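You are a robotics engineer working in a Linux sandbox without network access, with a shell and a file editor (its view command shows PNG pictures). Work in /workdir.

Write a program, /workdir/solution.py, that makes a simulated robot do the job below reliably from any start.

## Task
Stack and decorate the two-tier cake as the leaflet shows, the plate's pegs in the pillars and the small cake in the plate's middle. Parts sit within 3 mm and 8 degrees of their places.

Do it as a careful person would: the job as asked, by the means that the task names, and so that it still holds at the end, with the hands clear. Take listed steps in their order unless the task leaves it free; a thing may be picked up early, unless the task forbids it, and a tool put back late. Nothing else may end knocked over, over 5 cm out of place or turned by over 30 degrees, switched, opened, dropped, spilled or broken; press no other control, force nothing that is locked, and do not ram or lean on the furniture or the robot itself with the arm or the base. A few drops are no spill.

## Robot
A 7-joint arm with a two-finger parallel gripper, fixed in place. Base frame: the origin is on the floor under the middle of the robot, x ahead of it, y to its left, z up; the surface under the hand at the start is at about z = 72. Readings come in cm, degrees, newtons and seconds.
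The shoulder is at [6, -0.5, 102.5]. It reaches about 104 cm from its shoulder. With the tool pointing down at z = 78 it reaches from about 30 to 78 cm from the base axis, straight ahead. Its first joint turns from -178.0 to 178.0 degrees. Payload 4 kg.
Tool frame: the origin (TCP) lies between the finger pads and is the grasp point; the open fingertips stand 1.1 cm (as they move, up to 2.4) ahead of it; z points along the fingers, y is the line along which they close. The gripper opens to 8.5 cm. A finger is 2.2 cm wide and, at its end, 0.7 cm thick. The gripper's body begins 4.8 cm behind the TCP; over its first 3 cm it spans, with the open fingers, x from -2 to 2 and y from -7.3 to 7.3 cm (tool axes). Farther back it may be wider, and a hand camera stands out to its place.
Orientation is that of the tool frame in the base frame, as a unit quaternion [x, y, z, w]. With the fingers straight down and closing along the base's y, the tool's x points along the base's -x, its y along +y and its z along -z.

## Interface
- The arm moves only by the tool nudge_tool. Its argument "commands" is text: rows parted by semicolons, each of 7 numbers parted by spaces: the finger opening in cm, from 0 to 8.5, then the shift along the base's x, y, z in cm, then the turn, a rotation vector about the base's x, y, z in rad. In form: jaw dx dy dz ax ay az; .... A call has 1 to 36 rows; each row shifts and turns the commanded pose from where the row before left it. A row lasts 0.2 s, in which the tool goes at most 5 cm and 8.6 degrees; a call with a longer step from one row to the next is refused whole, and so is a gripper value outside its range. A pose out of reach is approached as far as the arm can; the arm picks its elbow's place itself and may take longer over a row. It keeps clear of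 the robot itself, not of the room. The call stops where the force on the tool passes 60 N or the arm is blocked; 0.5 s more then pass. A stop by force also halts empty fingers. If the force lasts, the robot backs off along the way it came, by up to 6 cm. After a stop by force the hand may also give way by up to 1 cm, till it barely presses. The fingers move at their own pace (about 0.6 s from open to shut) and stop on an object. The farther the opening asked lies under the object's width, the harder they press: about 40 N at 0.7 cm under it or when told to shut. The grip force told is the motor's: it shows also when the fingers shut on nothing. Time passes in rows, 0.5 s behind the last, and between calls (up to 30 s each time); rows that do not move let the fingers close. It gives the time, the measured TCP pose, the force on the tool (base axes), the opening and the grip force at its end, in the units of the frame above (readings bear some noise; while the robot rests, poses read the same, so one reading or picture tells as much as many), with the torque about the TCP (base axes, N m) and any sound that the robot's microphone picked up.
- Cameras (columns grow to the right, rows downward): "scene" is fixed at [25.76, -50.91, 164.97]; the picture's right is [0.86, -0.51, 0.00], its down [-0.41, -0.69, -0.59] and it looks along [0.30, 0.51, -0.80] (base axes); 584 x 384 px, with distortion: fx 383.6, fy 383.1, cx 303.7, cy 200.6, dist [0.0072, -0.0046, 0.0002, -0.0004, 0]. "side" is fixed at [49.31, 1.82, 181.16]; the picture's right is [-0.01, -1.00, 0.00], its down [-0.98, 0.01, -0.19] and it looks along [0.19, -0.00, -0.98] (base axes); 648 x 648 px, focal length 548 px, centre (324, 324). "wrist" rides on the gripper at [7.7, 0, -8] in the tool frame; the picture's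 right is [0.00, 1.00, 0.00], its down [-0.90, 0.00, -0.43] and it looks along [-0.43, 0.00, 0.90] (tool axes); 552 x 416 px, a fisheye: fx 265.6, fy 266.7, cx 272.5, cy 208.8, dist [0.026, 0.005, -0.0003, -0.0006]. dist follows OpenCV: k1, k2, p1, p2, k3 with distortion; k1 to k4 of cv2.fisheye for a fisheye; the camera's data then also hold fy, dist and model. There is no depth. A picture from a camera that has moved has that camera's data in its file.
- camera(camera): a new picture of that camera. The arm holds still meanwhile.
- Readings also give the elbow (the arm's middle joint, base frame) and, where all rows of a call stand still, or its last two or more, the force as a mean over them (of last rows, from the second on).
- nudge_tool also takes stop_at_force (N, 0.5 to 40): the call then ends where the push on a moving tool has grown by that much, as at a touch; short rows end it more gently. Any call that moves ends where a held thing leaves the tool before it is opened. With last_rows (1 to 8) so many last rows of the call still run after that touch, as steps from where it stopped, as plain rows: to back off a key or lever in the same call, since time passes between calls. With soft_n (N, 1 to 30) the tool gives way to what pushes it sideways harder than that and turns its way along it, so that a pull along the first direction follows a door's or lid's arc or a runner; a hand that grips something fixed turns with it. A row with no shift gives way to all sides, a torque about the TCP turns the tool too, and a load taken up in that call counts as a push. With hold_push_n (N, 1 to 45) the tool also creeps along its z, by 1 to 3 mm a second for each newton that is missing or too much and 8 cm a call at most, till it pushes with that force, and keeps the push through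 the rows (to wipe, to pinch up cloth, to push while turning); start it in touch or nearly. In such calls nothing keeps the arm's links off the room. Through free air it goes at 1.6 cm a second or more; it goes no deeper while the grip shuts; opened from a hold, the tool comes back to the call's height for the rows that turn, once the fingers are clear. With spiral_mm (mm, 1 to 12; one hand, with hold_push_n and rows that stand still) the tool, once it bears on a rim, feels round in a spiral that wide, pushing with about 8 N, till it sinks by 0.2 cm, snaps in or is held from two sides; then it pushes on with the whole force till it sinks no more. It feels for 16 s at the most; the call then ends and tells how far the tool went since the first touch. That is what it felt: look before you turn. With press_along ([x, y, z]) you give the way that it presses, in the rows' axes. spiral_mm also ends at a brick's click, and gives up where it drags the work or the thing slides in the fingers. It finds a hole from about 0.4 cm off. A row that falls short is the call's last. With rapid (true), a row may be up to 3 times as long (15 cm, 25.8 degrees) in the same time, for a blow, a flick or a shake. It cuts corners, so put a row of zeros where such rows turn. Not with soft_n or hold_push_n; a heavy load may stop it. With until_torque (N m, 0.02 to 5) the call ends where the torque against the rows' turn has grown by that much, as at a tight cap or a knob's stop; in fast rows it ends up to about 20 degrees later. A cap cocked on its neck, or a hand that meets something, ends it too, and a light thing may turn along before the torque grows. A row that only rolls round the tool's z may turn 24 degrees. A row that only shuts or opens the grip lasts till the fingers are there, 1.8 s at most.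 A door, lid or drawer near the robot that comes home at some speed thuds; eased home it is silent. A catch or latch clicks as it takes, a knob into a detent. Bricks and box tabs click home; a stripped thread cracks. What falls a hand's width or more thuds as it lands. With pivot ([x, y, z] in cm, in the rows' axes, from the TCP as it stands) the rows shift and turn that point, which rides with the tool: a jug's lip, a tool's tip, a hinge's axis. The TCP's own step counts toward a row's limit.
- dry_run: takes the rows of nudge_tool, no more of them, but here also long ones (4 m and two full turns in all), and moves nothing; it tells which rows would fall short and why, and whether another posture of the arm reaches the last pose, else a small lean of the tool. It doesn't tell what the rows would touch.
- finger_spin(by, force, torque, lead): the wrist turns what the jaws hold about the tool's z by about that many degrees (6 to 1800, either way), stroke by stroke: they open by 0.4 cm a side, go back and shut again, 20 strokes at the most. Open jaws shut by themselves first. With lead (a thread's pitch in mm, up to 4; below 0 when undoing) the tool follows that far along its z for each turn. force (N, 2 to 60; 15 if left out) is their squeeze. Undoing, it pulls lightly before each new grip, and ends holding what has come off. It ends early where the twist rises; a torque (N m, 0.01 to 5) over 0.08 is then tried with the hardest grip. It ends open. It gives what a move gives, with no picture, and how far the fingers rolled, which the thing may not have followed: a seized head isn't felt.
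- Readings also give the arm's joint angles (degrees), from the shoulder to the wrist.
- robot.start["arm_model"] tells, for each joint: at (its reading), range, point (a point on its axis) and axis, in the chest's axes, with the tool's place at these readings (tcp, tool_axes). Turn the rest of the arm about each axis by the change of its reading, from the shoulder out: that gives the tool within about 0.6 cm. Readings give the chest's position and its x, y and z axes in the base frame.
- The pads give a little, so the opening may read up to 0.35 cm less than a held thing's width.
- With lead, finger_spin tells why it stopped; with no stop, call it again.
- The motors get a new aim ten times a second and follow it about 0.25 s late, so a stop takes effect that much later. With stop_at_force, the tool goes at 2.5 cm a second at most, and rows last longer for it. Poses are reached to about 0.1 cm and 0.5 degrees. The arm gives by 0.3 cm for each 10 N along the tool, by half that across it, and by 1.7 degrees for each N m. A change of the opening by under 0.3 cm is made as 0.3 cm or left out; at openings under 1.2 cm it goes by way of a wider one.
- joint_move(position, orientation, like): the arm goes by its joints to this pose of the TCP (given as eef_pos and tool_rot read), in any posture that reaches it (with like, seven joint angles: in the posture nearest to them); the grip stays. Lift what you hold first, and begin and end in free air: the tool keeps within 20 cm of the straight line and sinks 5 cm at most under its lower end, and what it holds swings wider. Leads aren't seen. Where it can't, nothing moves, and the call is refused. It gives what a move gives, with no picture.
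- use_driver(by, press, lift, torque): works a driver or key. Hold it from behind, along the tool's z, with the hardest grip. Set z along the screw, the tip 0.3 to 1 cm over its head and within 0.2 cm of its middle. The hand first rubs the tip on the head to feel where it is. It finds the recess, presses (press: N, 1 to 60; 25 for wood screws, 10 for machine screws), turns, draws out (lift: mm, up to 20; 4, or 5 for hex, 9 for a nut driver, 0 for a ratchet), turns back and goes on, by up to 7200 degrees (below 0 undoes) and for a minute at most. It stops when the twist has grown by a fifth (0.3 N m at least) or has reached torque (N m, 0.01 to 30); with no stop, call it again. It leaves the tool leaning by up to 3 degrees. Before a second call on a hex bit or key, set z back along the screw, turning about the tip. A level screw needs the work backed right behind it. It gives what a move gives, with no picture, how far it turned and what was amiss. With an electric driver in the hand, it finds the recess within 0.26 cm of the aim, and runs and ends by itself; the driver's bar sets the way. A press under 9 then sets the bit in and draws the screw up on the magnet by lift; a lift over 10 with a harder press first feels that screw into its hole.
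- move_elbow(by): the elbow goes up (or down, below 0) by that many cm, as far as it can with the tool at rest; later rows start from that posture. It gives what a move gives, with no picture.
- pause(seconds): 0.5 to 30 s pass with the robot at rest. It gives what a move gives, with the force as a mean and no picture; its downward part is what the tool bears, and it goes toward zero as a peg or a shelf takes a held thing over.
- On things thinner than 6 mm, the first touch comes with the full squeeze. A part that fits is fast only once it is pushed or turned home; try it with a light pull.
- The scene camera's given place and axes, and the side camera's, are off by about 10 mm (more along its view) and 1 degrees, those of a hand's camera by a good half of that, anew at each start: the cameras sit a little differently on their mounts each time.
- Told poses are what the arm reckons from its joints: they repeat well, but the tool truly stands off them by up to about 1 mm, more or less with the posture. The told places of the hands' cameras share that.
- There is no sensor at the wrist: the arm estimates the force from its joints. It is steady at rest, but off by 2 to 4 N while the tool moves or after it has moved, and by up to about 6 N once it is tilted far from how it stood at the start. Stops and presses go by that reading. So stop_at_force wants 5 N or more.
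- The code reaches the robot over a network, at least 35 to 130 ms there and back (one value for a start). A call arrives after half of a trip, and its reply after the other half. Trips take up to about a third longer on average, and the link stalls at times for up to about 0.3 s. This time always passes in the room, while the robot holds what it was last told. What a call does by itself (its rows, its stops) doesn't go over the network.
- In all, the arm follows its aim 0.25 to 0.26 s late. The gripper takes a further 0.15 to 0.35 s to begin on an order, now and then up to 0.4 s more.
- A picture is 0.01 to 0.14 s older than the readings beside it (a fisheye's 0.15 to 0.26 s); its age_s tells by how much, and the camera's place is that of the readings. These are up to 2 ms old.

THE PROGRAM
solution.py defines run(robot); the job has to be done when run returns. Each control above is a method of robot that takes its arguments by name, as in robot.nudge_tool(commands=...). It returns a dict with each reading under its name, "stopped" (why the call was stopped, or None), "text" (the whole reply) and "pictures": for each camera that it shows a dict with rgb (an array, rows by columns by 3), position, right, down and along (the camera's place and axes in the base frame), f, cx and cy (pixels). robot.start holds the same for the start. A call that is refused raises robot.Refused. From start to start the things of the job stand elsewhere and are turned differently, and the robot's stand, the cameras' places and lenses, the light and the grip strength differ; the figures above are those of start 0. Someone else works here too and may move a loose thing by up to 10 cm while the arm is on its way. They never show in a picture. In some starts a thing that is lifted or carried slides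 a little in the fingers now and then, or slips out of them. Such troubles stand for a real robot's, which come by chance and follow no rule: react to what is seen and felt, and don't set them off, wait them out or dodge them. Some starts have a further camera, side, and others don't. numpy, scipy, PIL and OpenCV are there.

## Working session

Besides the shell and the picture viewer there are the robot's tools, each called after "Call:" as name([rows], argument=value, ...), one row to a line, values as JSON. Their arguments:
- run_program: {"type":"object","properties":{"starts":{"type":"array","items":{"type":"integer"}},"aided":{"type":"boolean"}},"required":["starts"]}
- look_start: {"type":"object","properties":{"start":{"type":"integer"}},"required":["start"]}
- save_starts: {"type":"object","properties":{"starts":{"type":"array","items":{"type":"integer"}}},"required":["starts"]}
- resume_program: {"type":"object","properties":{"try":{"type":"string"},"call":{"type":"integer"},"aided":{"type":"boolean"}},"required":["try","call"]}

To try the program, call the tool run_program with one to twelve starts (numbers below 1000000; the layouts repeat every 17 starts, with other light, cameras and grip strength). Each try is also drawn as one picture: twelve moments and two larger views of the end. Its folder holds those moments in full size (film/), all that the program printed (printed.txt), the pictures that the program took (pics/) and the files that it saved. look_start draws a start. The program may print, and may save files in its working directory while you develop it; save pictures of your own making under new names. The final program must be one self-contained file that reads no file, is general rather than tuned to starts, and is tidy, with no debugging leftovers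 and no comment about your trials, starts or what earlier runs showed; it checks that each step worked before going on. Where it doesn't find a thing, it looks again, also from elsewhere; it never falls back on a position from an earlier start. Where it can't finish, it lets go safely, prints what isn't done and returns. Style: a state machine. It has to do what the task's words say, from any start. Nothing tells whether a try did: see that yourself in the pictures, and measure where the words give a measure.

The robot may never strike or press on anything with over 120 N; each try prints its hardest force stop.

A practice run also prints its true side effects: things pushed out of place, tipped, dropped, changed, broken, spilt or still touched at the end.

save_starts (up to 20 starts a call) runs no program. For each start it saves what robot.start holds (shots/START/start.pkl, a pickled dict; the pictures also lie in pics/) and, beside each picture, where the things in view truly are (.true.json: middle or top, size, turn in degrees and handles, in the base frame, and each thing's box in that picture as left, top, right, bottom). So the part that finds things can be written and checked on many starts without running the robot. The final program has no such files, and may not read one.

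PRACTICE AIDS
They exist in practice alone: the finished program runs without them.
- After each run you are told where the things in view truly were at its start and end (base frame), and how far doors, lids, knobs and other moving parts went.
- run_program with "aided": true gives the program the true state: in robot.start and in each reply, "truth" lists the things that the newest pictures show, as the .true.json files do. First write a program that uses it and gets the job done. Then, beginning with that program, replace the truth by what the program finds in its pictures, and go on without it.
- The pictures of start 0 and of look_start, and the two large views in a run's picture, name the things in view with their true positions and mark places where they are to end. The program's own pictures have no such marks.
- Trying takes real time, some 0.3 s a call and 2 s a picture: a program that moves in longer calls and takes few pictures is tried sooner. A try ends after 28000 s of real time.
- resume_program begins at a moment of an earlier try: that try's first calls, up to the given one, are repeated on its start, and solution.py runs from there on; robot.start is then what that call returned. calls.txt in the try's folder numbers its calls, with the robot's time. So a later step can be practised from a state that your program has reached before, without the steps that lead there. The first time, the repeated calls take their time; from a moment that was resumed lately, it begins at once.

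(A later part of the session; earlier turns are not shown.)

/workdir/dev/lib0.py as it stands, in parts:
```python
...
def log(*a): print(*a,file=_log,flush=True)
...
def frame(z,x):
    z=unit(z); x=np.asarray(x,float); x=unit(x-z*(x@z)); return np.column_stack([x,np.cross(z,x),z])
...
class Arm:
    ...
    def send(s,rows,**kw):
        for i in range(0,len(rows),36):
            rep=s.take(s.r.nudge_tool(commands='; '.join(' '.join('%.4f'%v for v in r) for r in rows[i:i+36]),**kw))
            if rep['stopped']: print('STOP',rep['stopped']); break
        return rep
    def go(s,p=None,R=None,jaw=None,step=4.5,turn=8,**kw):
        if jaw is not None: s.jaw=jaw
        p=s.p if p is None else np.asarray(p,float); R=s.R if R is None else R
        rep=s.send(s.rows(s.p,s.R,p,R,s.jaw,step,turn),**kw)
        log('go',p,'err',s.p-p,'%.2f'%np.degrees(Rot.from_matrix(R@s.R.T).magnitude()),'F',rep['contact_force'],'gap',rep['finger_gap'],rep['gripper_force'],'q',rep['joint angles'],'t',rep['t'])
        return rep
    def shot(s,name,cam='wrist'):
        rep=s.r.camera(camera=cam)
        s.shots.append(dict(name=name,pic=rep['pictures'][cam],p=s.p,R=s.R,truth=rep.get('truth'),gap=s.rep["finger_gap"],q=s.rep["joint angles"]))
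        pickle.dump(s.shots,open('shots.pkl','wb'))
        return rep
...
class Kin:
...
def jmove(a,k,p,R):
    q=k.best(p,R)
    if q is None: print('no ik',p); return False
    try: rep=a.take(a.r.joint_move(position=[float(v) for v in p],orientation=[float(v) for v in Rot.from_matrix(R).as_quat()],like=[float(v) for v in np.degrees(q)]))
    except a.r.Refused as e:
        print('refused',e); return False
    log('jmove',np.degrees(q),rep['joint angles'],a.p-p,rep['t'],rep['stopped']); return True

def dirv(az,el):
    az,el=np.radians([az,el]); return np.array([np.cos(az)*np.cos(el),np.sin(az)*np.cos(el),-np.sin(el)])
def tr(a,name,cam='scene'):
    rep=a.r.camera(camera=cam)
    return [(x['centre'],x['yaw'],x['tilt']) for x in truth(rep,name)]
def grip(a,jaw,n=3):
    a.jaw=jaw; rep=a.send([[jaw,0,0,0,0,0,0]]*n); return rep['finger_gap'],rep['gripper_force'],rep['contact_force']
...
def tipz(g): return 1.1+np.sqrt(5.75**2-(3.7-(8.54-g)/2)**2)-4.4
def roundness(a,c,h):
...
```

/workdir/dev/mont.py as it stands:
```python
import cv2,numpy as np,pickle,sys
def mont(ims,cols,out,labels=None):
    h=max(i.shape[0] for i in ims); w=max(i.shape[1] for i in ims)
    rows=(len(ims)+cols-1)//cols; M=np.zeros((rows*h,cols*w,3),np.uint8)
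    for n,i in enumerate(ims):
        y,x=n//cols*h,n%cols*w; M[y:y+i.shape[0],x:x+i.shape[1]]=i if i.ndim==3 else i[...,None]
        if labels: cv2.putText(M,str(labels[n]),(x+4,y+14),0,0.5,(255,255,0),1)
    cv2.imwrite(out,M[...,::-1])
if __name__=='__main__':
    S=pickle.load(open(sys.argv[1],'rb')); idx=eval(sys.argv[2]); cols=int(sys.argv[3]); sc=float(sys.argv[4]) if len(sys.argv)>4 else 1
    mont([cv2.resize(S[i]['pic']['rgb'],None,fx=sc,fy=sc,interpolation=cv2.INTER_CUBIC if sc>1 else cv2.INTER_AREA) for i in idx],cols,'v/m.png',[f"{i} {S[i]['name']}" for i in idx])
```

```bash
cd /workdir && grep '@' runs/015_start14/log.txt | cut -c1-330 | sed 's/stopped in row/ST/; s/the force on the tool changed.*got//'; python3 dev/mont.py runs/015_start14/shots.pkl "range(0,8)" 3 1
```

```text
@ 4.4 (4.39, 0.0, [-0.8, 0.3, 1.2])
@ 4.0 (4.01, 0.0, [-1.0, 0.3, 1.2])
@ 3.7 (3.71, 0.2, [-1.0, 0.2, 1.1])
@ 3.4 (3.57, 4.0, [-0.9, 0.3, 1.4])
@ 3.1 (3.57, 18.1, [-0.9, 0.3, 1.4])
@ [([52.0, -33.3, 75.3], 98.0, 0)]
@ [ 51.94 -33.36  88.02] [([52.0, -33.4, 85.4], 98.0, 0)]
@ probe [52.25 -7.7  86.1 ] -> [52.1  -7.65 82.93] None [-3.7, -0.8, 3.0] 3.47 14.7
@ [([52.1, -7.6, 81.9], 102.0, 4)]
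@ probe [52.15 -7.7  86.1 ] -> [52.19 -7.68 83.15] ST 21:  [-1.6, 0.1, 0.6] 3.47 14.7
@ [([52.1, -7.7, 82.1], 103.0, 6)]
@ probe [52.05 -7.7  86.1 ] -> [52.15 -7.69 83.01] ST 21:  [-0.8, -0.6, 2.0] 3.47 14.2
@ [([52.1, -7.7, 82.0], 103.0, 5)]
@ probe [51.9 -7.7 86.1] -> [52.05 -7.67 83.02] None [1.5, -1.2, 4.0] 3.43 13.8
@ [([52.0, -7.7, 82.1], 104.0, 4)]
@ [([51.9, -7.7, 81.0], 105.0, 0)]
@ (2.24, 32.6, [-2.2, -1.3, 0.7])
@ [64.37 17.89 94.02] [([62.5, 7.8, 74.1], 138.0, 91), ([64.3, 17.9, 91.3], -75.0, 0), ([59.1, 26.7, 74.0], -176.0, 96), ([59.8, 19.0, 74.1], -28.0, 90)]
@ probe [55.92 -4.18 88.  ] -> [55.98 -4.21 87.2 ] ST 9:  [-0.2, 0.1, 1.6] 2.07 22.8
@ [([62.5, 7.8, 74.1], 138.0, 91), ([55.9, -4.2, 84.7], -69.0, 0), ([59.1, 26.7, 74.0], -176.0, 96), ([59.8, 19.0, 74.1], -28.0, 90)]
@ probe [55.77 -4.18 88.  ] -> [55.84 -4.27 85.63] ST 21:  [-2.1, 1.7, 0.9] 1.84 12.0
@ [([62.5, 7.8, 74.1], 138.0, 91), ([55.6, -4.2, 84.6], -67.0, 0), ([59.1, 26.7, 74.0], -176.0, 96), ([59.8, 19.0, 74.1], -28.0, 90)]
@ probe [55.67 -4.18 88.  ] -> [55.6  -4.22 85.42] ST 21:  [-1.4, 0.5, -0.4] 1.84 20.7
@ [([62.5, 7.8, 74.1], 138.0, 91), ([55.4, -4.2, 84.4], -67.0, 0), ([59.1, 26.7, 74.0], -176.0, 96), ([59.8, 19.0, 74.1], -28.0, 90)]
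@ probe [55.57 -4.18 88.  ] -> [55.63 -4.24 84.83] None [-2.7, -0.6, 1.4] 1.84 20.5
@ [([62.5, 7.8, 74.1], 138.0, 91), ([55.4, -4.2, 83.8], -67.0, 0), ([59.1, 26.7, 74.0], -176.0, 96), ([59.8, 19.0, 74.1], -28.0, 90)]
@ probe [55.42 -4.18 88.  ] -> [55.51 -4.22 84.85] None [1.8, -3.1, 0.5] 1.87 20.1
@ [([62.5, 7.8, 74.1], 138.0, 91), ([55.3, -4.2, 83.8], -68.0, 0), ([59.1, 26.7, 74.0], -176.0, 96), ([59.8, 19.0, 74.1], -28.0, 90)]
@ [([62.5, 7.8, 74.1], 138.0, 91), ([55.3, -4.2, 82.7], -62.0, 0), ([59.1, 26.7, 74.0], -176.0, 96), ([59.8, 19.0, 74.1], -28.0, 90)]
@ [([52.0, -7.6, 76.8], -90.0, 0)]
```

View /workdir/v/m.png

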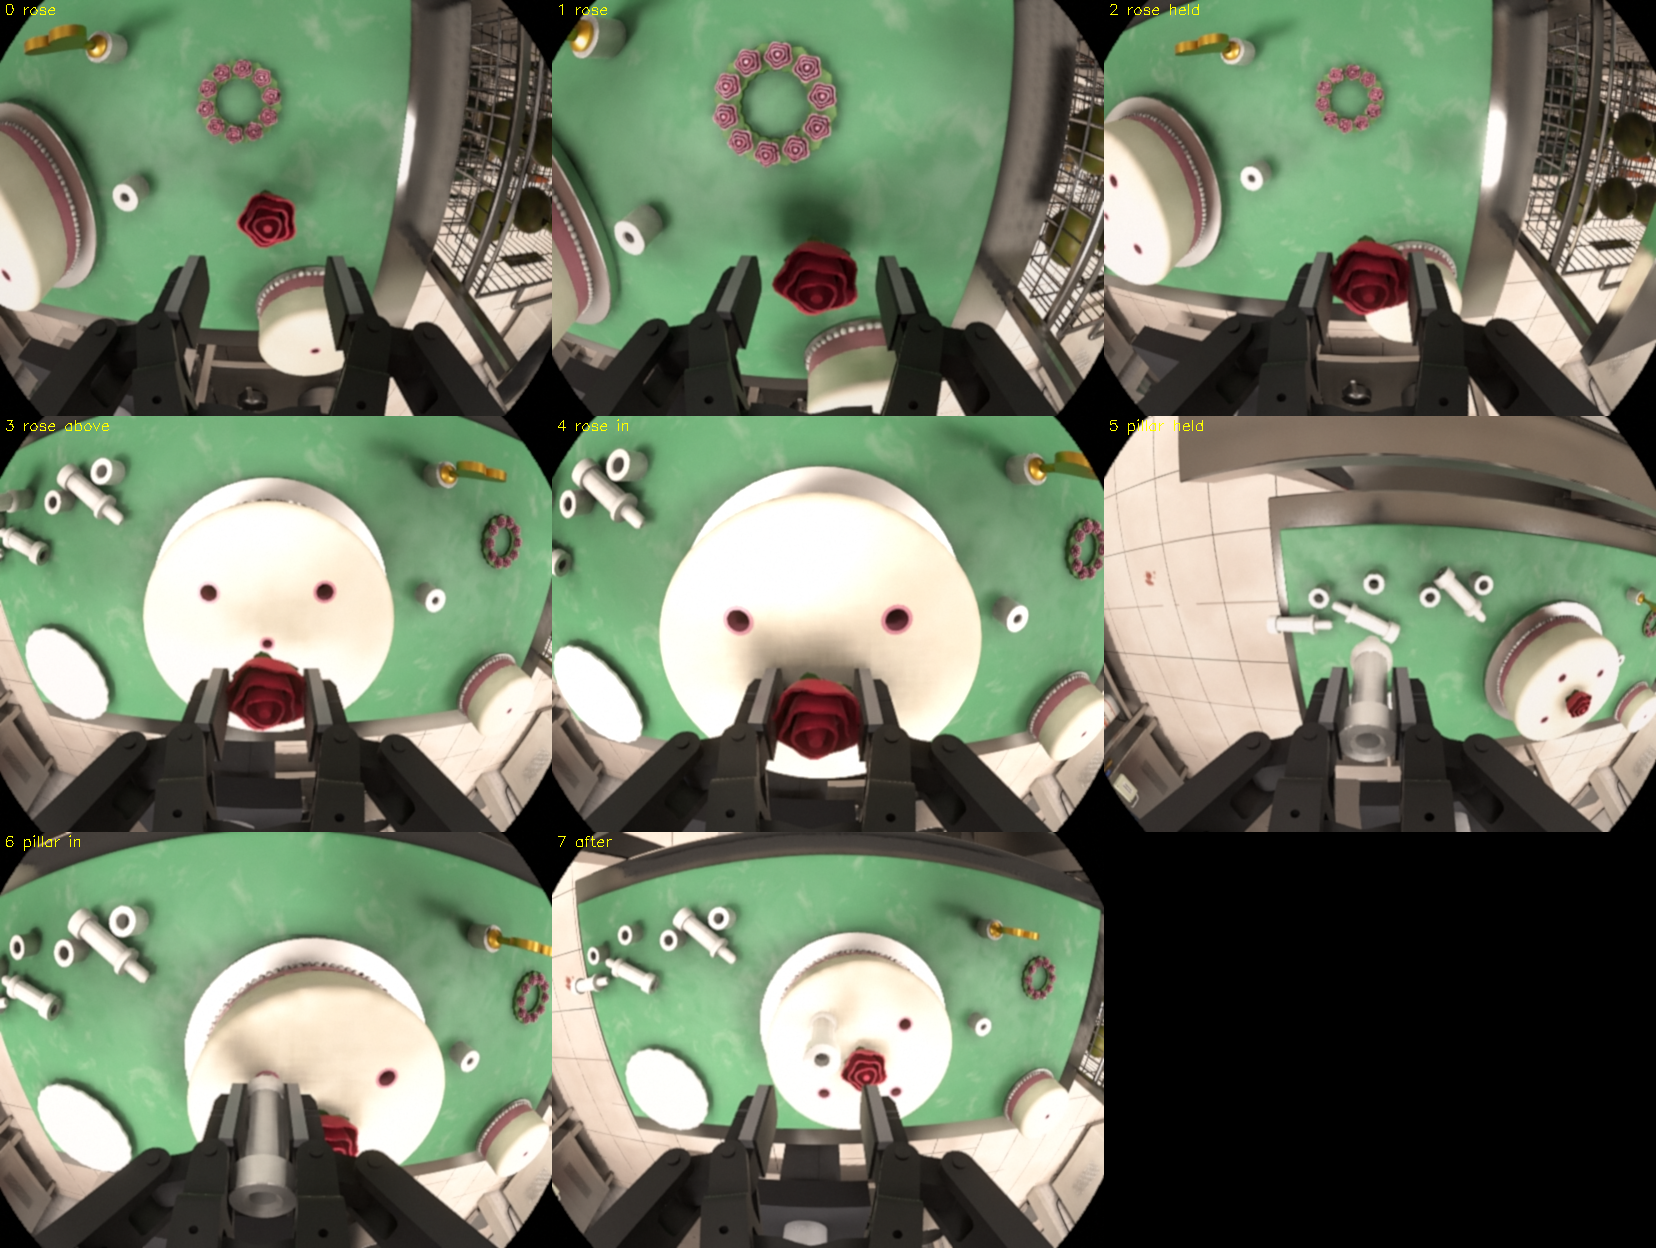

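```bash
cd /workdir && cat > dev/e1.py <<'E'
def run(robot):
    a=Arm(robot); k=Kin(robot.start); N='separator plate'
    def T(cam='wrist'): return tr(a,N,cam)
    t=T('scene')[0]; c=np.array(t[0]); az=(t[1]+90)%90-90
    h=dirv(az,0); side=np.cross([0,0,1],h)
    def RR(el): return frame(dirv(az,el),side)
    def tcp(tip,el,g):
        z=dirv(az,el); n=dirv(az,el+90)
        return np.array(tip)-tipz(g)*z-g/2*n
    el=32; g=1.4
    tip=np.array([c[0],c[1],73.12+0.75*np.cos(np.radians(el))])-6.8*h
    grip(a,g,1)
    jmove(a,k,tcp(tip-6*h+[0,0,16],el,g),RR(el))
    a.go(tcp(tip-6*h+[0,0,3],el,g),RR(el)); a.shot('look')
    a.go(tcp(tip-1*h+[0,0,2],el,g),RR(el)); a.shot('look')
    a.go(tcp(tip-1*h-[0,0,0.6],el,g),RR(el),step=0.1,stop_at_force=5); log('@ touch',a.p-tcp(tip-h,el,g),a.rep['contact_force'],a.rep['torque'])
    a.go(tcp(tip-1*h,el,g),RR(el),step=0.5); a.shot('low')
    for d in (0.4,0.8,1.2,1.6):
        a.go(tcp(tip+d*h,el,g),RR(el),step=0.3); log('@',d,T(),a.rep['contact_force'])
    a.shot('in')
    log('@ grip',grip(a,0.0,1),T()); a.shot('grip')
    tip=tip+1.6*h
    a.go(tcp(tip+[0,0,2],24,g),RR(24),step=0.4,turn=2); log('@',T(),a.rep['finger_gap'],a.rep['gripper_force']); a.shot('lift')
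    a.go(tcp(tip+[0,0,5],15,g),RR(15),step=0.4,turn=2); log('@',T(),a.rep['finger_gap'],a.rep['gripper_force']); a.shot('lift')
    a.go(tcp(tip+[0,0,10],0,g),RR(0),step=1,turn=3); log('@',T(),a.p,a.rep['finger_gap'],a.rep['gripper_force']); a.shot('level')
    robot.pause(seconds=10); a.go(a.p+[0,0,10]); a.go(a.p+[0,0,-10]); log('@',T(),a.p,a.rep['finger_gap'],a.rep['gripper_force']); a.shot('level')
E
cat dev/lib0.py dev/e1.py > solution.py
```

```text
(no output)
```

Call:
run_program(starts=[14], aided=true)

```text
start 14: the program ran to its end; ended at 48 s after 36 calls; force stops 0; side effects: cake plate is still touched; picture: runs/016_start14/film.png
truly, at the start (base frame, cm): large iced cake middle [51.9, -7.7, 76.8], turned -90.0 degrees; cake pillar middle [62.5, 7.8, 74.1], turned 138.0 degrees; cake pillar middle [64.3, 17.9, 77.2], turned -90.0 degrees; cake pillar middle [59.3, 26.7, 74.0], turned -177.0 degrees; cake pillar middle [59.8, 19.0, 74.1], turned -28.0 degrees; sugar rose middle [52.0, -33.4, 75.3], turned 98.0 degrees; separator plate middle [42.9, 18.3, 73.7], turned 124.0 degrees; small iced cake middle [40.4, -37.2, 75.6], turned -153.0 degrees; sugar wreath middle [59.2, -31.4, 73.6], turned -45.0 degrees; heart topper middle [64.0, -22.1, 76.9], turned -90.0 degrees; green prep board middle [53.4, -7.7, 73.6], turned -90.0 degrees; two-tier cake leaflet middle [88.6, -1.9, 100.6], turned -90.0 degrees
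truly, at the end (base frame, cm): large iced cake middle [51.9, -7.7, 76.8], turned -90.0 degrees; cake pillar middle [62.5, 7.8, 74.1], turned 138.0 degrees; cake pillar middle [64.3, 17.9, 77.2], turned -90.0 degrees; cake pillar middle [59.1, 26.7, 74.0], turned -177.0 degrees; cake pillar middle [60.0, 18.9, 74.1], turned -28.0 degrees; sugar rose middle [52.0, -33.4, 75.3], turned 98.0 degrees; separator plate middle [43.3, 17.5, 84.2], turned 124.0 degrees; small iced cake middle [40.4, -37.2, 75.6], turned -153.0 degrees; sugar wreath middle [59.2, -31.4, 73.6], turned -45.0 degrees; heart topper middle [64.0, -22.1, 76.9], turned -90.0 degrees; green prep board middle [53.4, -7.7, 73.6], turned -90.0 degrees
STOP stopped in row 24: the force on the tool changed by as much as was asked; the commanded pose now lies on the row's line, as far along as the tool got
```

```bash
cd /workdir && R=$(ls -d runs/* | tail -1); grep '@\|jmove' $R/log.txt | cut -c1-330; python3 dev/mont.py $R/shots.pkl "range(0,9)" 3 1
```

```text
jmove [ 74.79  48.77   0.12  85.99  39.94  91.07 -57.41] [74.3, 48.7, -0.5, 86.0, 40.2, 91.2, -57.6] [ 0.04 -0.02 -0.01] 12.3 None
@ touch [-0.03 -0.01 -0.12] [-3.0, -1.2, 1.0] [0.24, -0.19, 0.24]
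@ 0.4 [([42.9, 18.3, 73.7], 124.0, 0)] [-2.9, -1.2, 0.9]
@ 0.8 [([43.0, 18.1, 73.8], 124.0, 0)] [-4.4, 0.6, -1.2]
@ 1.2 [([43.2, 17.8, 73.8], 124.0, 0)] [-3.8, 0.9, 0.0]
@ 1.6 [([43.4, 17.5, 73.8], 124.0, 0)] [-4.8, 1.7, -0.3]
@ grip (0.75, 41.8, [-4.7, -0.7, 0.8]) [([43.5, 17.4, 73.9], 124.0, 2)]
@ [([43.3, 17.5, 74.6], 124.0, 13)] 0.51 40.0
@ [([43.3, 17.5, 77.9], 124.0, 9)] 0.51 38.5
@ [([43.3, 17.6, 84.4], 124.0, 4)] [38.68 24.71 84.43] 0.51 39.7
@ [([43.3, 17.6, 84.2], 124.0, 2)] [38.72 24.71 84.46] 0.51 39.6
```

View /workdir/v/m.png

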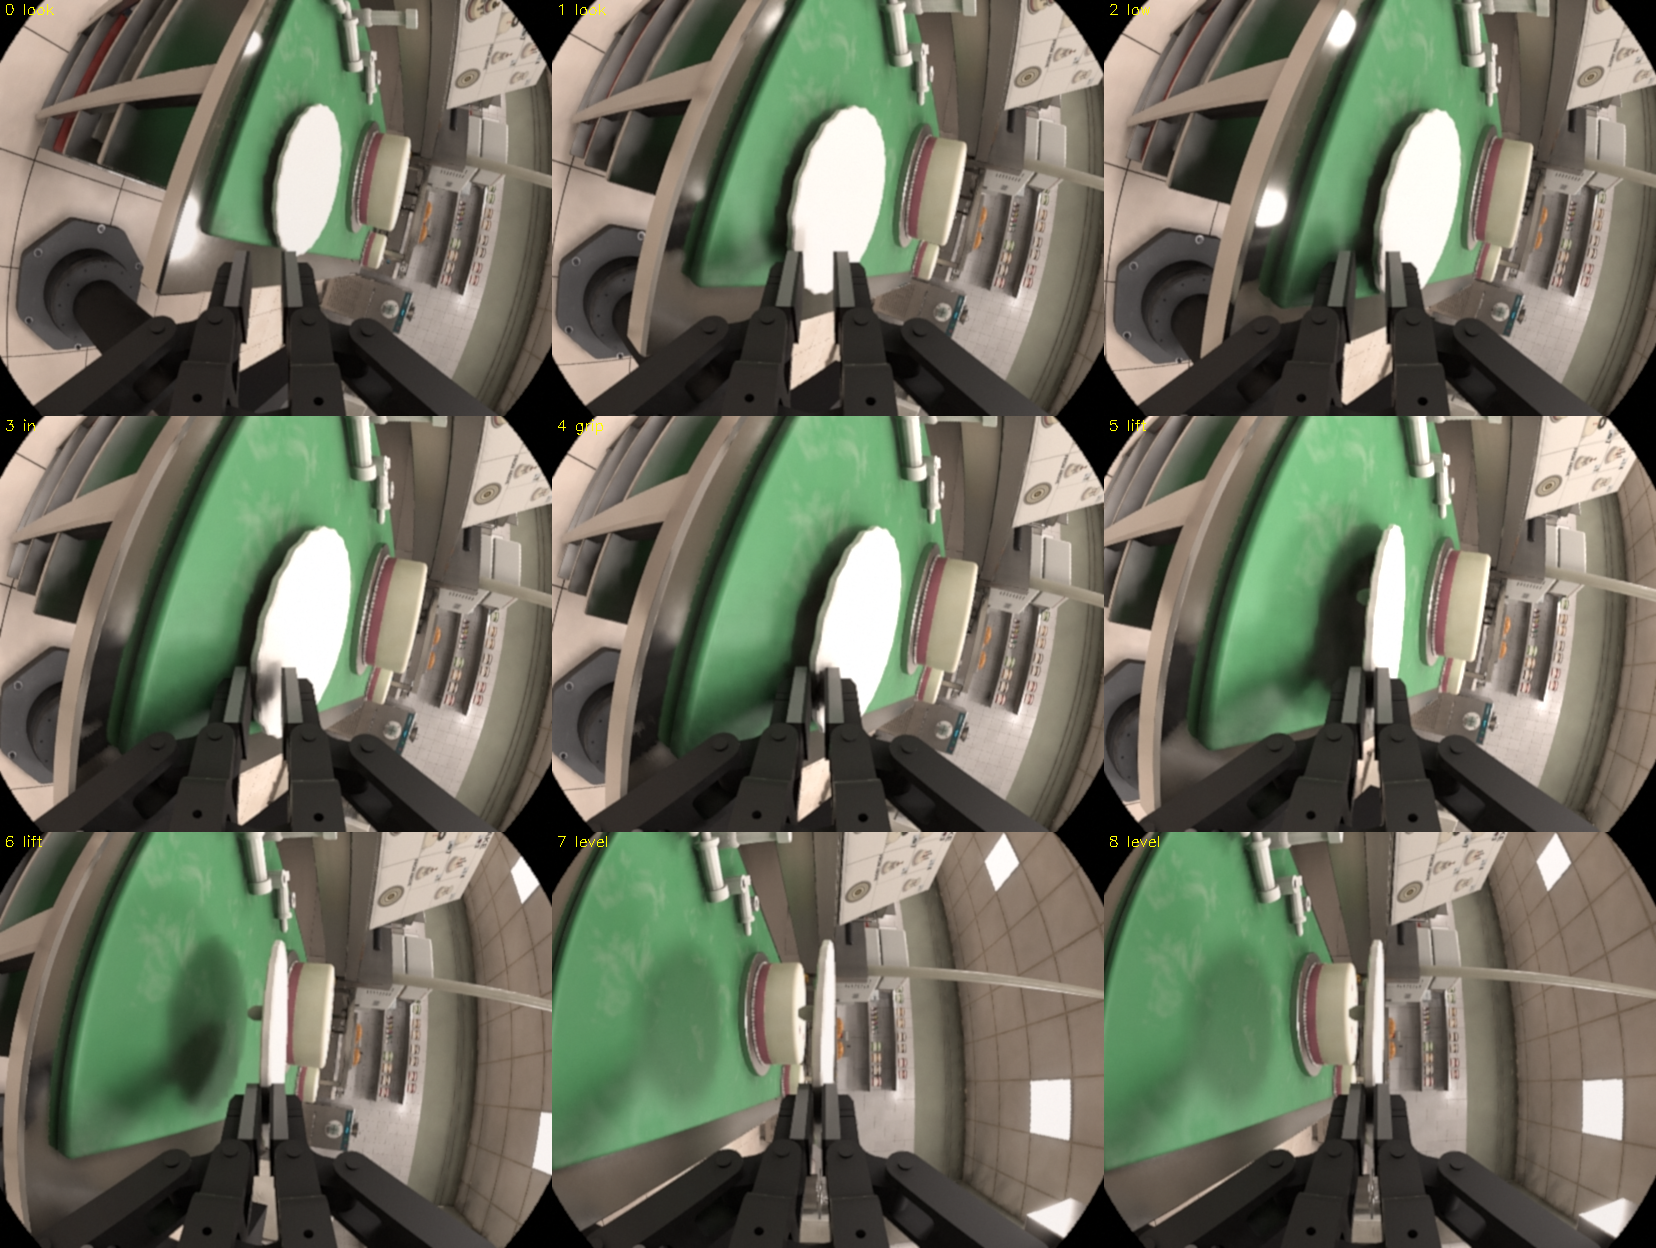

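```bash
cd /workdir && python3 - <<'E'
import pickle,sys,numpy as np,cv2
sys.path.insert(0,'dev')
from mont import mont
S=pickle.load(open('runs/016_start14/shots.pkl','rb'))
def g(im): return (255*(im/255.)**0.55).astype(np.uint8)
ims=[cv2.resize(g(np.rot90(S[i]['pic']['rgb'][90:300,215:325])),None,fx=4,fy=4,interpolation=cv2.INTER_CUBIC) for i in (0,2,5,6,7,8)]
mont(ims,2,'v/m.png')
E
```

```text
(no output)
```

View /workdir/v/m.png

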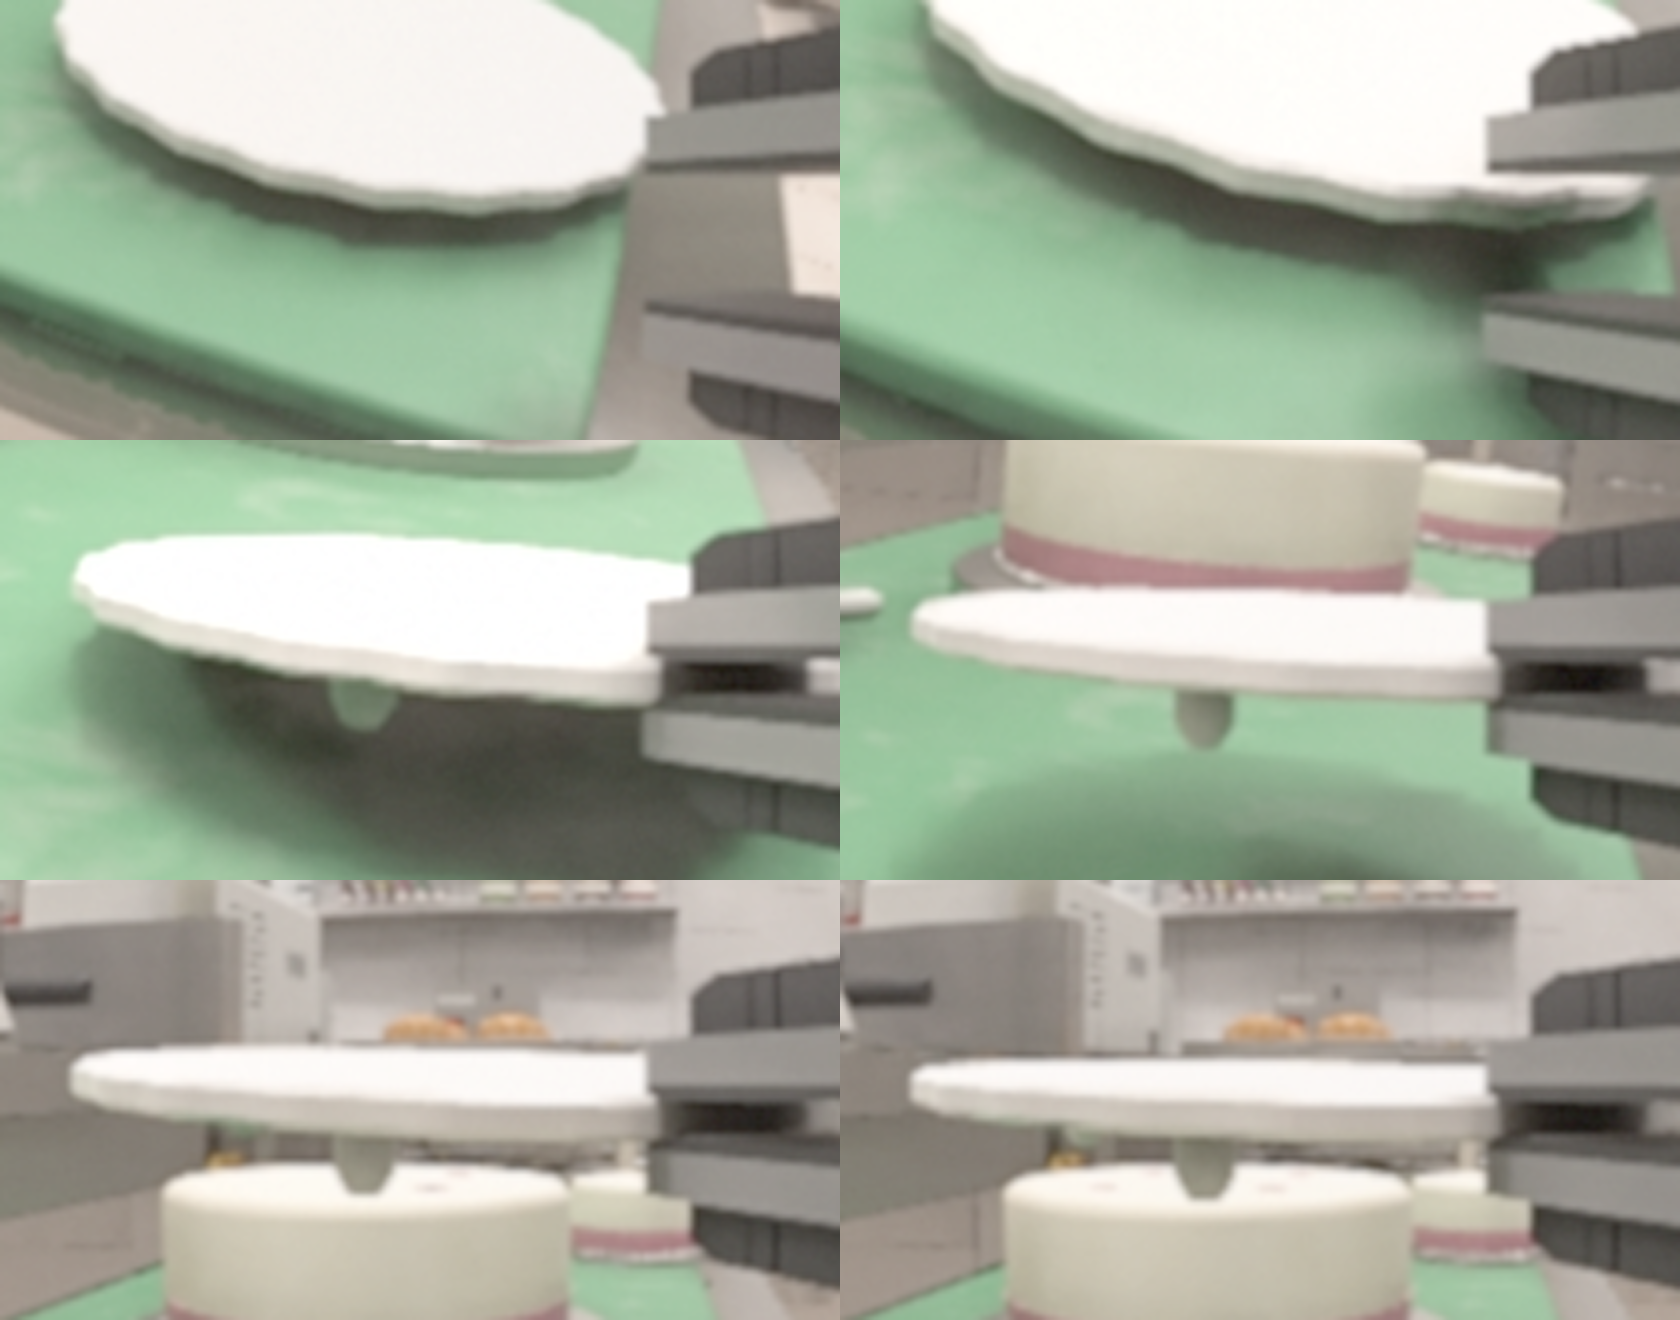

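```bash
cd /workdir && grep '@' runs/012_start10/log.txt 2>/dev/null | cut -c1-200; cat runs/012_start10/printed.txt | tail -30 | cut -c1-200; echo; grep '@' runs/014_start5/log.txt | cut -c1-200
```

```text
90 gap 8.53 f 0.1 ([45.7, -30.3, 75.6], -98.0, 0) edge 2.09
  shut gap 7.32 f 4.9 ([45.9, -30.4, 75.6], -98.0, 0) edge 2.34
  open gap 8.53 f 0.5 ([47.4, -30.6, 75.6], -97.0, 0) edge 1.43
  shut gap 7.41 f 9.9 ([47.5, -30.7, 75.6], -96.0, 0) edge 1.53
  open gap 8.60 f 2.2 ([49.4, -30.9, 75.6], -95.0, 0) edge 1.05
  shut gap 7.56 f 10.3 ([49.5, -31.0, 75.7], -96.0, 0) edge 1.08
  open gap 8.53 f 0.6 ([51.1, -31.3, 75.6], -96.0, 0) edge 0.41
  hold gap 7.56 f 33.3 ([51.1, -31.3, 75.6], -96.0, 0) edge 0.39
STOP stopped in row 2: the held thing left the tool; the commanded pose is now the measured one
  lift gap 7.76 f 5.8 ([51.2, -31.3, 75.9], -96.0, 1) edge 0.43 [-0.9, -0.1, -1.6]
  wait gap 7.76 f 5.8 ([51.3, -31.3, 75.8], -96.0, 2) edge 0.53
  back gap 8.53 f 0.2 ([51.3, -31.4, 75.6], -96.0, 0) edge 3.74
  back gap 8.53 f 0.1 ([51.3, -31.4, 75.6], -96.0, 0) edge 5.74
30 gap 8.53 f 0.1 ([51.3, -31.4, 75.6], -96.0, 0) edge 2.02
  shut gap 7.28 f 3.9 ([51.5, -31.4, 75.6], -96.0, 0) edge 1.82
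  open gap 8.55 f 0.1 ([52.3, -31.5, 75.6], -96.0, 0) edge 0.60
  shut gap 7.41 f 6.8 ([52.5, -31.6, 75.6], -96.0, 0) edge 0.48
  open gap 8.55 f 0.6 ([53.6, -31.7, 75.7], -97.0, 0) edge -0.50
  shut gap 7.43 f 9.2 ([53.8, -31.8, 75.6], -96.0, 0) edge -0.61
  open gap 8.55 f 0.5 ([55.1, -32.0, 75.6], -96.0, 0) edge -1.34
  hold gap 7.76 f 5.1 ([55.3, -32.1, 75.6], -95.0, 0) edge -1.37
  lift gap 7.71 f 4.6 ([55.4, -32.0, 77.1], -95.0, 1) edge -1.39 [-0.7, 0.7, -3.5]
  wait gap 7.71 f 4.6 ([55.4, -32.0, 77.1], -95.0, 1) edge -1.39
  back gap 8.53 f 0.4 ([53.7, -31.8, 75.6], -95.0, 0) edge 0.40
  back gap 8.53 f 0.6 ([52.1, -31.5, 75.6], -96.0, 0) edge 0.80

@ w 9.28 l 9.40
@ gap 8.53 f 0.2 ([55.5, -32.7, 75.6], -154.0, 0) edge 2.03 Fz -0.7
  shut @ gap 7.35 f 4.8 ([56.1, -32.7, 75.6], -158.0, 0) edge 2.33 Fz -1.0
  openA @ gap 8.53 f 0.0 ([57.2, -32.7, 75.6], -159.0, 0) edge 1.71 Fz -1.9
  shut @ gap 7.67 f 4.5 ([57.5, -32.7, 75.6], -160.0, 0) edge 1.67 Fz -0.1
  openB @ gap 8.55 f 0.7 ([58.8, -32.7, 75.6], -160.0, 0) edge 1.77 Fz -1.9
  shut @ gap 7.60 f 6.2 ([59.0, -32.7, 75.6], -160.0, 0) edge 1.72 Fz 1.2
  openA @ gap 8.55 f 0.1 ([60.4, -32.6, 75.7], -159.0, 0) edge 1.23 Fz -4.4
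  shut @ gap 7.72 f 27.0 ([60.6, -32.7, 75.6], -159.0, 0) edge 1.17 Fz -1.2
  openB @ gap 8.55 f 2.4 ([62.0, -32.7, 75.6], -158.0, 0) edge 1.37 Fz -1.0
  shut @ gap 7.95 f 5.1 ([62.1, -32.7, 75.6], -158.0, 0) edge 1.26 Fz 1.0
  openA @ gap 8.55 f 0.7 ([63.6, -32.7, 75.7], -157.0, 0) edge 0.87 Fz -2.9
  shut @ gap 8.12 f 3.3 ([63.8, -32.7, 75.6], -157.0, 0) edge 0.89 Fz -0.6
  openB @ gap 8.55 f 0.6 ([64.9, -32.6, 75.6], -157.0, 0) edge 0.68 Fz -1.7
  hold @ gap 8.25 f 3.9 ([65.0, -32.7, 75.6], -157.0, 0) edge 0.69 Fz -1.2
  lift @ gap 8.20 f 3.0 ([64.3, -32.7, 78.1], -156.0, 22) edge -0.08 Fz -5.2
  wait @ gap 8.20 f 2.6 ([64.3, -32.7, 78.1], -156.0, 23) edge -0.03 Fz -4.8
  set @ gap 8.25 f 4.2 ([65.1, -32.7, 75.6], -158.0, 0) edge 0.69 Fz 4.4
  backB @ gap 8.53 f 0.1 ([65.1, -32.7, 75.6], -158.0, 0) edge 2.37 Fz -2.0
  back @ gap 8.53 f 0.0 ([65.1, -32.7, 75.6], -158.0, 0) edge 4.34 Fz -0.8
@ w 9.28 l 9.35
```

```bash
cd /workdir && cat > dev/e1.py <<'E'
def run(robot):
    a=Arm(robot); k=Kin(robot.start); N='small iced cake'
    c=np.array(tr(a,N,'side')[0][0])
    az=-20 if c[1]>-28 else 0
    h=dirv(az,0); el=26; e=np.radians(el)
    def E():
        t=tr(a,N,'wrist'); return (np.array(t[0][0])-a.p)@h-tipz(a.rep['finger_gap'])*np.cos(e)-1.1*np.sin(e),t[0]
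    def shut(j):
        n=max(1,int((a.jaw-j)/0.31)); 
        a.send([[x,0,0,0,0,0,0] for x in np.linspace(a.jaw,j,n+1)[1:]])
        a.jaw=j
    def aim(d): return 2*np.sqrt(4.78**2-max(d,0)**2)*0.84
    def stroke(pat,sg):
        d0,t0=E(); shut(min(aim(d0),7.85)); g,f=a.rep['finger_gap'],a.rep['gripper_force']
        # recentre while held
        off=(np.array(t0[0])-c)@h+sg*sum(pat)/2
        for _ in range(2):
            tgt=a.p-off*h if _==0 else tgt
            if np.linalg.norm(tgt-a.p)>0.3: a.go([*tgt[:2],76.4],D,step=0.7)
        d1,t1=E(); f1=a.rep['gripper_force']
        a.jaw=8.5; rep=a.send([[8.5,*(sg*max(x,0.02)*h),0,0,0] for x in pat]); d2,t2=E()
        log('@',sg,pat,'edge %.2f -> %.2f -> %.2f gain %.2f travel %.2f gap %.2f f %.1f %.1f'%(d0,d1,d2,sg*(d0-d2),sg*(np.array(t2[0])-t1[0])@h,g,f,f1),t2,rep['stopped'])
        return d2
    D=frame(dirv(az,el),h+[0,0,1.]); fw=1.1*np.cos(e)+1.1*np.sin(e)
    jmove(a,k,[*c[:2],100],frame([0,0,-1],h))
    p0=np.array([c[0],c[1],76.4])-(2.0+fw)*h
    a.go(p0-2*h+[0,0,6],D); a.go(p0-2*h,D); a.go(p0,D,step=0.3)
    for pat in ([1.5,1.5],[0,1.5,1.5],[0,0,1.5,1.5],[2.5],[0,2.5],[0,0,2.5]):
        d=E()[0]
        if d>2.1: a.go(a.p+(d-2.0)*h,D,step=0.3)
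        for n in range(3):
            d=stroke(pat,1)
            if d<-0.6: break
        for n in range(5):
            if d>1.9: break
            d=stroke(pat if n<3 else [1.5,1.5],-1)
    a.go(a.p-2*h,D,step=0.5)
    a.go(a.p+[0,0,12]); a.go(a.p,frame([0,0,-1],h))
    log('@',roundness(a,np.array(E()[1][0]),h))
E
cat dev/lib0.py dev/e1.py > solution.py
```

```text
(no output)
```

Call:
run_program(starts=[10,4], aided=true)

```text
start 10: the program crashed; ended at 64 s after 58 calls; force stops 0; side effects: none; picture: runs/017_start10/film.png
truly, at the start (base frame, cm): large iced cake middle [61.5, -0.2, 76.8], turned 172.0 degrees; cake pillar middle [62.2, 31.4, 77.2], turned -89.0 degrees; cake pillar middle [54.9, 18.7, 74.1], turned 32.0 degrees; cake pillar middle [66.5, 19.1, 74.1], turned -22.0 degrees; cake pillar middle [58.8, 26.2, 74.1], turned -111.0 degrees; sugar rose middle [48.1, -16.5, 75.3], turned -34.0 degrees; separator plate middle [42.8, 24.5, 73.7], turned -48.0 degrees; small iced cake middle [45.6, -30.3, 75.6], turned -98.0 degrees; sugar wreath middle [40.1, -18.9, 73.6], turned 88.0 degrees; heart topper middle [61.9, -24.9, 73.7], turned -23.0 degrees; green prep board middle [53.5, -0.4, 73.6], turned -89.0 degrees
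truly, at the end (base frame, cm): large iced cake middle [61.5, -0.2, 76.8], turned 172.0 degrees; cake pillar middle [62.2, 31.4, 77.2], turned -89.0 degrees; cake pillar middle [54.9, 18.7, 74.1], turned 32.0 degrees; cake pillar middle [66.6, 19.1, 74.1], turned -22.0 degrees; cake pillar middle [58.8, 26.2, 74.1], turned -111.0 degrees; sugar rose middle [48.1, -16.5, 75.3], turned -34.0 degrees; separator plate middle [42.8, 24.5, 73.7], turned -48.0 degrees; small iced cake middle [50.2, -30.4, 75.6], turned -95.0 degrees; sugar wreath middle [40.1, -18.9, 73.6], turned 88.0 degrees; heart topper middle [61.9, -24.9, 73.7], turned -23.0 degrees; cooking apple middle [47.1, -52.4, 66.6], turned -8.0 degrees; cooking apple middle [58.5, -51.7, 66.6], turned 2.0 degrees; sugared doughnut middle [52.8, -56.9, 88.8]; green prep board middle [53.5, -0.4, 73.6], turned -89.0 degrees; cooking apple middle [47.9, -61.7, 66.6], turned -29.0 degrees; sugared doughnut middle [62.0, -57.1, 88.8]
truly, parts that move: pasta roller crank turns from 0 (shut) to 360 (open) degrees: -0 at the start, -0 to -0 on the way, -0 at the end; cooking apple basket slides from 0 (shut) to 250 (open) mm: 0 at the start, 0 to 0 on the way, 0 at the end
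STOP stopped in row 3: the held thing left the tool; the commanded pose is now the measured one
STOP stopped in row 3: the held thing left the tool; the commanded pose is now the measured one
STOP stopped in row 3: the held thing left the tool; the commanded pose is now the measured one
STOP stopped in row 2: the held thing left the tool; the commanded pose is now the measured one
STOP stopped in row 5: the held thing left the tool; the commanded pose is now the measured one
STOP stopped in row 3: the held thing left the tool; the commanded pose is now the measured one
solution.py:132: RuntimeWarning: invalid value encountered in sqrt
  def aim(d): return 2*np.sqrt(4.78**2-max(d,0)**2)*0.84
Traceback (most recent call last):
  File "solution.py", line 152, in run
    d=stroke(pat,1)
  File "solution.py", line 134, in stroke
    d0,t0=E(); shut(min(aim(d0),7.85)); g,f=a.rep['finger_gap'],a.rep['gripper_force']
               ~~~~^^^^^^^^^^^^^^^^^^^
  File "solution.py", line 129, in shut
    n=max(1,int((a.jaw-j)/0.31));
            ~~~^^^^^^^^^^^^^^^^
ValueError: cannot convert float NaN to integer

start 4: the program crashed; ended at 67 s after 61 calls; force stops 0; side effects: none; picture: runs/017_start4/film.png
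truly, at the start (base frame, cm): large iced cake middle [64.9, 2.2, 76.8], turned 95.0 degrees; cake pillar middle [64.6, 15.9, 74.1], turned 74.0 degrees; cake pillar middle [67.9, 21.6, 74.1], turned -25.0 degrees; cake pillar middle [71.6, 21.5, 77.2], turned -89.0 degrees; cake pillar middle [47.2, 0.9, 74.1], turned 178.0 degrees; sugar rose middle [52.0, -12.4, 75.3], turned -89.0 degrees; separator plate middle [54.7, 31.0, 73.7], turned 114.0 degrees; small iced cake middle [52.6, -24.1, 75.6], turned 60.0 degrees; sugar wreath middle [70.8, -32.1, 73.6], turned 119.0 degrees; heart topper middle [68.9, -13.0, 73.7], turned 39.0 degrees; green prep board middle [62.4, 1.8, 73.6], turned -89.0 degrees
truly, at the end (base frame, cm): large iced cake middle [64.9, 2.2, 76.8], turned 95.0 degrees; cake pillar middle [64.6, 15.9, 74.1], turned 74.0 degrees; cake pillar middle [67.9, 21.6, 74.1], turned -25.0 degrees; cake pillar middle [71.6, 21.5, 77.2], turned -89.0 degrees; cake pillar middle [47.2, 0.9, 74.1], turned 178.0 degrees; sugar rose middle [52.0, -12.4, 75.3], turned -89.0 degrees; separator plate middle [54.7, 31.0, 73.7], turned 114.0 degrees; small iced cake middle [56.8, -26.0, 75.6], turned 53.0 degrees; sugar wreath middle [70.8, -32.1, 73.6], turned 119.0 degrees; heart topper middle [68.9, -13.0, 73.7], turned 39.0 degrees; green prep board middle [62.4, 1.8, 73.6], turned -89.0 degrees; cooking apple middle [57.1, -52.4, 66.6], turned -8.0 degrees; cooking apple middle [68.5, -51.7, 66.6], turned 2.0 degrees; sugared doughnut middle [62.8, -56.9, 88.8]; cooking apple middle [57.9, -61.8, 66.6], turned -29.0 degrees; sugared doughnut middle [72.0, -57.1, 88.8]
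truly, parts that move: pasta roller crank turns from 0 (shut) to 360 (open) degrees: -0 at the start, -0 to -0 on the way, -0 at the end
STOP stopped in row 3: the held thing left the tool; the commanded pose is now the measured one
STOP stopped in row 3: the held thing left the tool; the commanded pose is now the measured one
STOP stopped in row 4: the held thing left the tool; the commanded pose is now the measured one
STOP stopped in row 3: the held thing left the tool; the commanded pose is now the measured one
solution.py:132: RuntimeWarning: invalid value encountered in sqrt
  def aim(d): return 2*np.sqrt(4.78**2-max(d,0)**2)*0.84
Traceback (most recent call last):
  File "solution.py", line 152, in run
    d=stroke(pat,1)
  File "solution.py", line 134, in stroke
    d0,t0=E(); shut(min(aim(d0),7.85)); g,f=a.rep['finger_gap'],a.rep['gripper_force']
               ~~~~^^^^^^^^^^^^^^^^^^^
  File "solution.py", line 129, in shut
    n=max(1,int((a.jaw-j)/0.31));
            ~~~^^^^^^^^^^^^^^^^
ValueError: cannot convert float NaN to integer
```

```bash
cd /workdir && for R in $(ls -d runs/* | tail -2); do echo $R; grep '@' $R/log.txt | cut -c1-200; done
```

```text
runs/017_start10
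@ 1 [1.5, 1.5] edge 2.02 -> 3.79 -> 1.92 gain 0.10 travel 0.70 gap 7.28 f 4.8 0.1 ([47.0, -30.3, 75.6], -94.0, 0) None
@ 1 [1.5, 1.5] edge 1.92 -> 4.75 -> 2.14 gain -0.22 travel 0.00 gap 7.36 f 22.1 0.0 ([47.3, -30.3, 75.6], -94.0, 0) None
@ 1 [1.5, 1.5] edge 2.14 -> 5.23 -> 2.62 gain -0.47 travel 0.00 gap 7.13 f 5.6 0.1 ([47.5, -30.4, 75.6], -93.0, 0) None
@ 1 [0, 1.5, 1.5] edge 1.98 -> 5.39 -> 2.67 gain -0.70 travel 0.00 gap 6.87 f 21.7 0.1 ([47.9, -30.3, 75.6], -93.0, 0) None
@ 1 [0, 1.5, 1.5] edge 2.67 -> 7.04 -> 4.59 gain -1.92 travel 0.00 gap 6.59 f 0.5 0.1 ([49.0, -30.4, 75.6], -96.0, 0) None
@ 1 [0, 1.5, 1.5] edge 4.59 -> 9.41 -> 7.48 gain -2.88 travel 0.00 gap 2.24 f 0.2 0.1 ([50.1, -30.3, 75.6], -97.0, 0) None
@ 1 [0, 0, 1.5, 1.5] edge 2.05 -> 7.75 -> 5.09 gain -3.05 travel 0.00 gap 7.28 f 4.8 0.1 ([50.2, -30.4, 75.6], -95.0, 0) None
runs/017_start4
@ 1 [1.5, 1.5] edge 1.88 -> 3.07 -> 1.90 gain -0.02 travel 1.43 gap 7.42 f 0.1 0.1 ([53.9, -24.8, 75.6], 58.0, 0) None
@ 1 [1.5, 1.5] edge 1.90 -> 4.95 -> 2.31 gain -0.41 travel 0.00 gap 7.42 f 5.0 0.1 ([54.4, -25.0, 75.6], 56.0, 0) None
@ 1 [1.5, 1.5] edge 2.31 -> 5.62 -> 3.23 gain -0.92 travel 0.19 gap 7.16 f 6.9 0.0 ([54.8, -25.1, 75.6], 55.0, 0) None
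@ 1 [0, 1.5, 1.5] edge 2.02 -> 5.63 -> 2.93 gain -0.91 travel 0.00 gap 7.39 f 7.1 0.1 ([54.8, -25.1, 75.6], 54.0, 0) None
@ 1 [0, 1.5, 1.5] edge 2.93 -> 6.80 -> 4.46 gain -1.53 travel 0.00 gap 6.40 f 1.6 0.0 ([55.7, -25.5, 75.6], 54.0, 0) None
@ 1 [0, 1.5, 1.5] edge 4.46 -> 7.53 -> 5.66 gain -1.20 travel 0.00 gap 2.87 f 0.0 0.1 ([56.8, -25.8, 75.6], 54.0, 0) None
@ 1 [0, 0, 1.5, 1.5] edge 2.08 -> 7.87 -> 5.17 gain -3.09 travel 0.00 gap 7.39 f 6.0 0.1 ([56.8, -26.0, 75.6], 53.0, 0) None
```

```bash
cd /workdir && cat > dev/e1.py <<'E'
def run(robot):
    a=Arm(robot); k=Kin(robot.start); N='small iced cake'
    c=np.array(tr(a,N,'side')[0][0])
    az=-20 if c[1]>-28 else 0
    h=dirv(az,0); el=26; e=np.radians(el)
    def E():
        t=tr(a,N,'wrist'); return (np.array(t[0][0])-a.p)@h-tipz(a.rep['finger_gap'])*np.cos(e)-1.1*np.sin(e),t[0]
    def shut(j):
        n=max(1,int((a.jaw-j)/0.31)); fs=[]
        for x in np.linspace(a.jaw,j,n+1)[1:]: a.send([[x,0,0,0,0,0,0]]); fs.append(a.rep['gripper_force'])
        a.jaw=j; return fs
    def aim(d): return 2*np.sqrt(4.78**2-min(max(d,0),2.3)**2)*0.83
    st={}
    def stroke(pat,sg):
        d0,t0=st['e']; fs=shut(min(aim(d0),7.7)); g=a.rep['finger_gap']
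        a.jaw=8.5; rep=a.send([[8.5,*(sg*max(x,0.02)*h),0,0,0] for x in pat]); d2,t2=st['e']=E()
        log('@',sg,pat,'edge %.2f -> %.2f gain %.2f travel %.2f gap %.2f'%(d0,d2,sg*(d0-d2),sg*(np.array(t2[0])-t0[0])@h,g),fs,t2,rep['stopped'])
        return d2
    D=frame(dirv(az,el),h+[0,0,1.]); fw=1.1*np.cos(e)+1.1*np.sin(e)
    jmove(a,k,[*c[:2],100],frame([0,0,-1],h))
    p0=np.array([c[0],c[1],76.4])-(2.0+fw)*h
    a.go(p0-2*h+[0,0,6],D); a.go(p0-2*h,D); a.go(p0,D,step=0.3)
    for pat in ([1.5,1.5],[0,1.5,1.5],[0,0,1.5,1.5],[2.5],[0,2.5],[0,0,2.5]):
        d=E()[0]
        if d>2.1: a.go(a.p+(d-2.0)*h,D,step=0.3)
        st['e']=E()
        for n in range(4):
            d=stroke(pat if n<2 else [0,1.5,1.5],1)
            if d<-0.3: break
        if d>0.3: break
        off=(np.array(st['e'][1][0])-c)@h
        tgt=a.p-off*h
        for _ in range(2): a.go([*tgt[:2],76.4],D,step=0.5)
        st['e']=E(); d=st['e'][0]; log('@ home',st['e'])
        for n in range(5):
            if d>1.9: break
            d=stroke(pat if n<3 else [1.5,1.5],-1)
    a.go(a.p-2*h,D,step=0.5)
    a.go(a.p+[0,0,12]); a.go(a.p,frame([0,0,-1],h))
    log('@',roundness(a,np.array(E()[1][0]),h))
E
cat dev/lib0.py dev/e1.py > solution.py
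```

```text
(no output)
```

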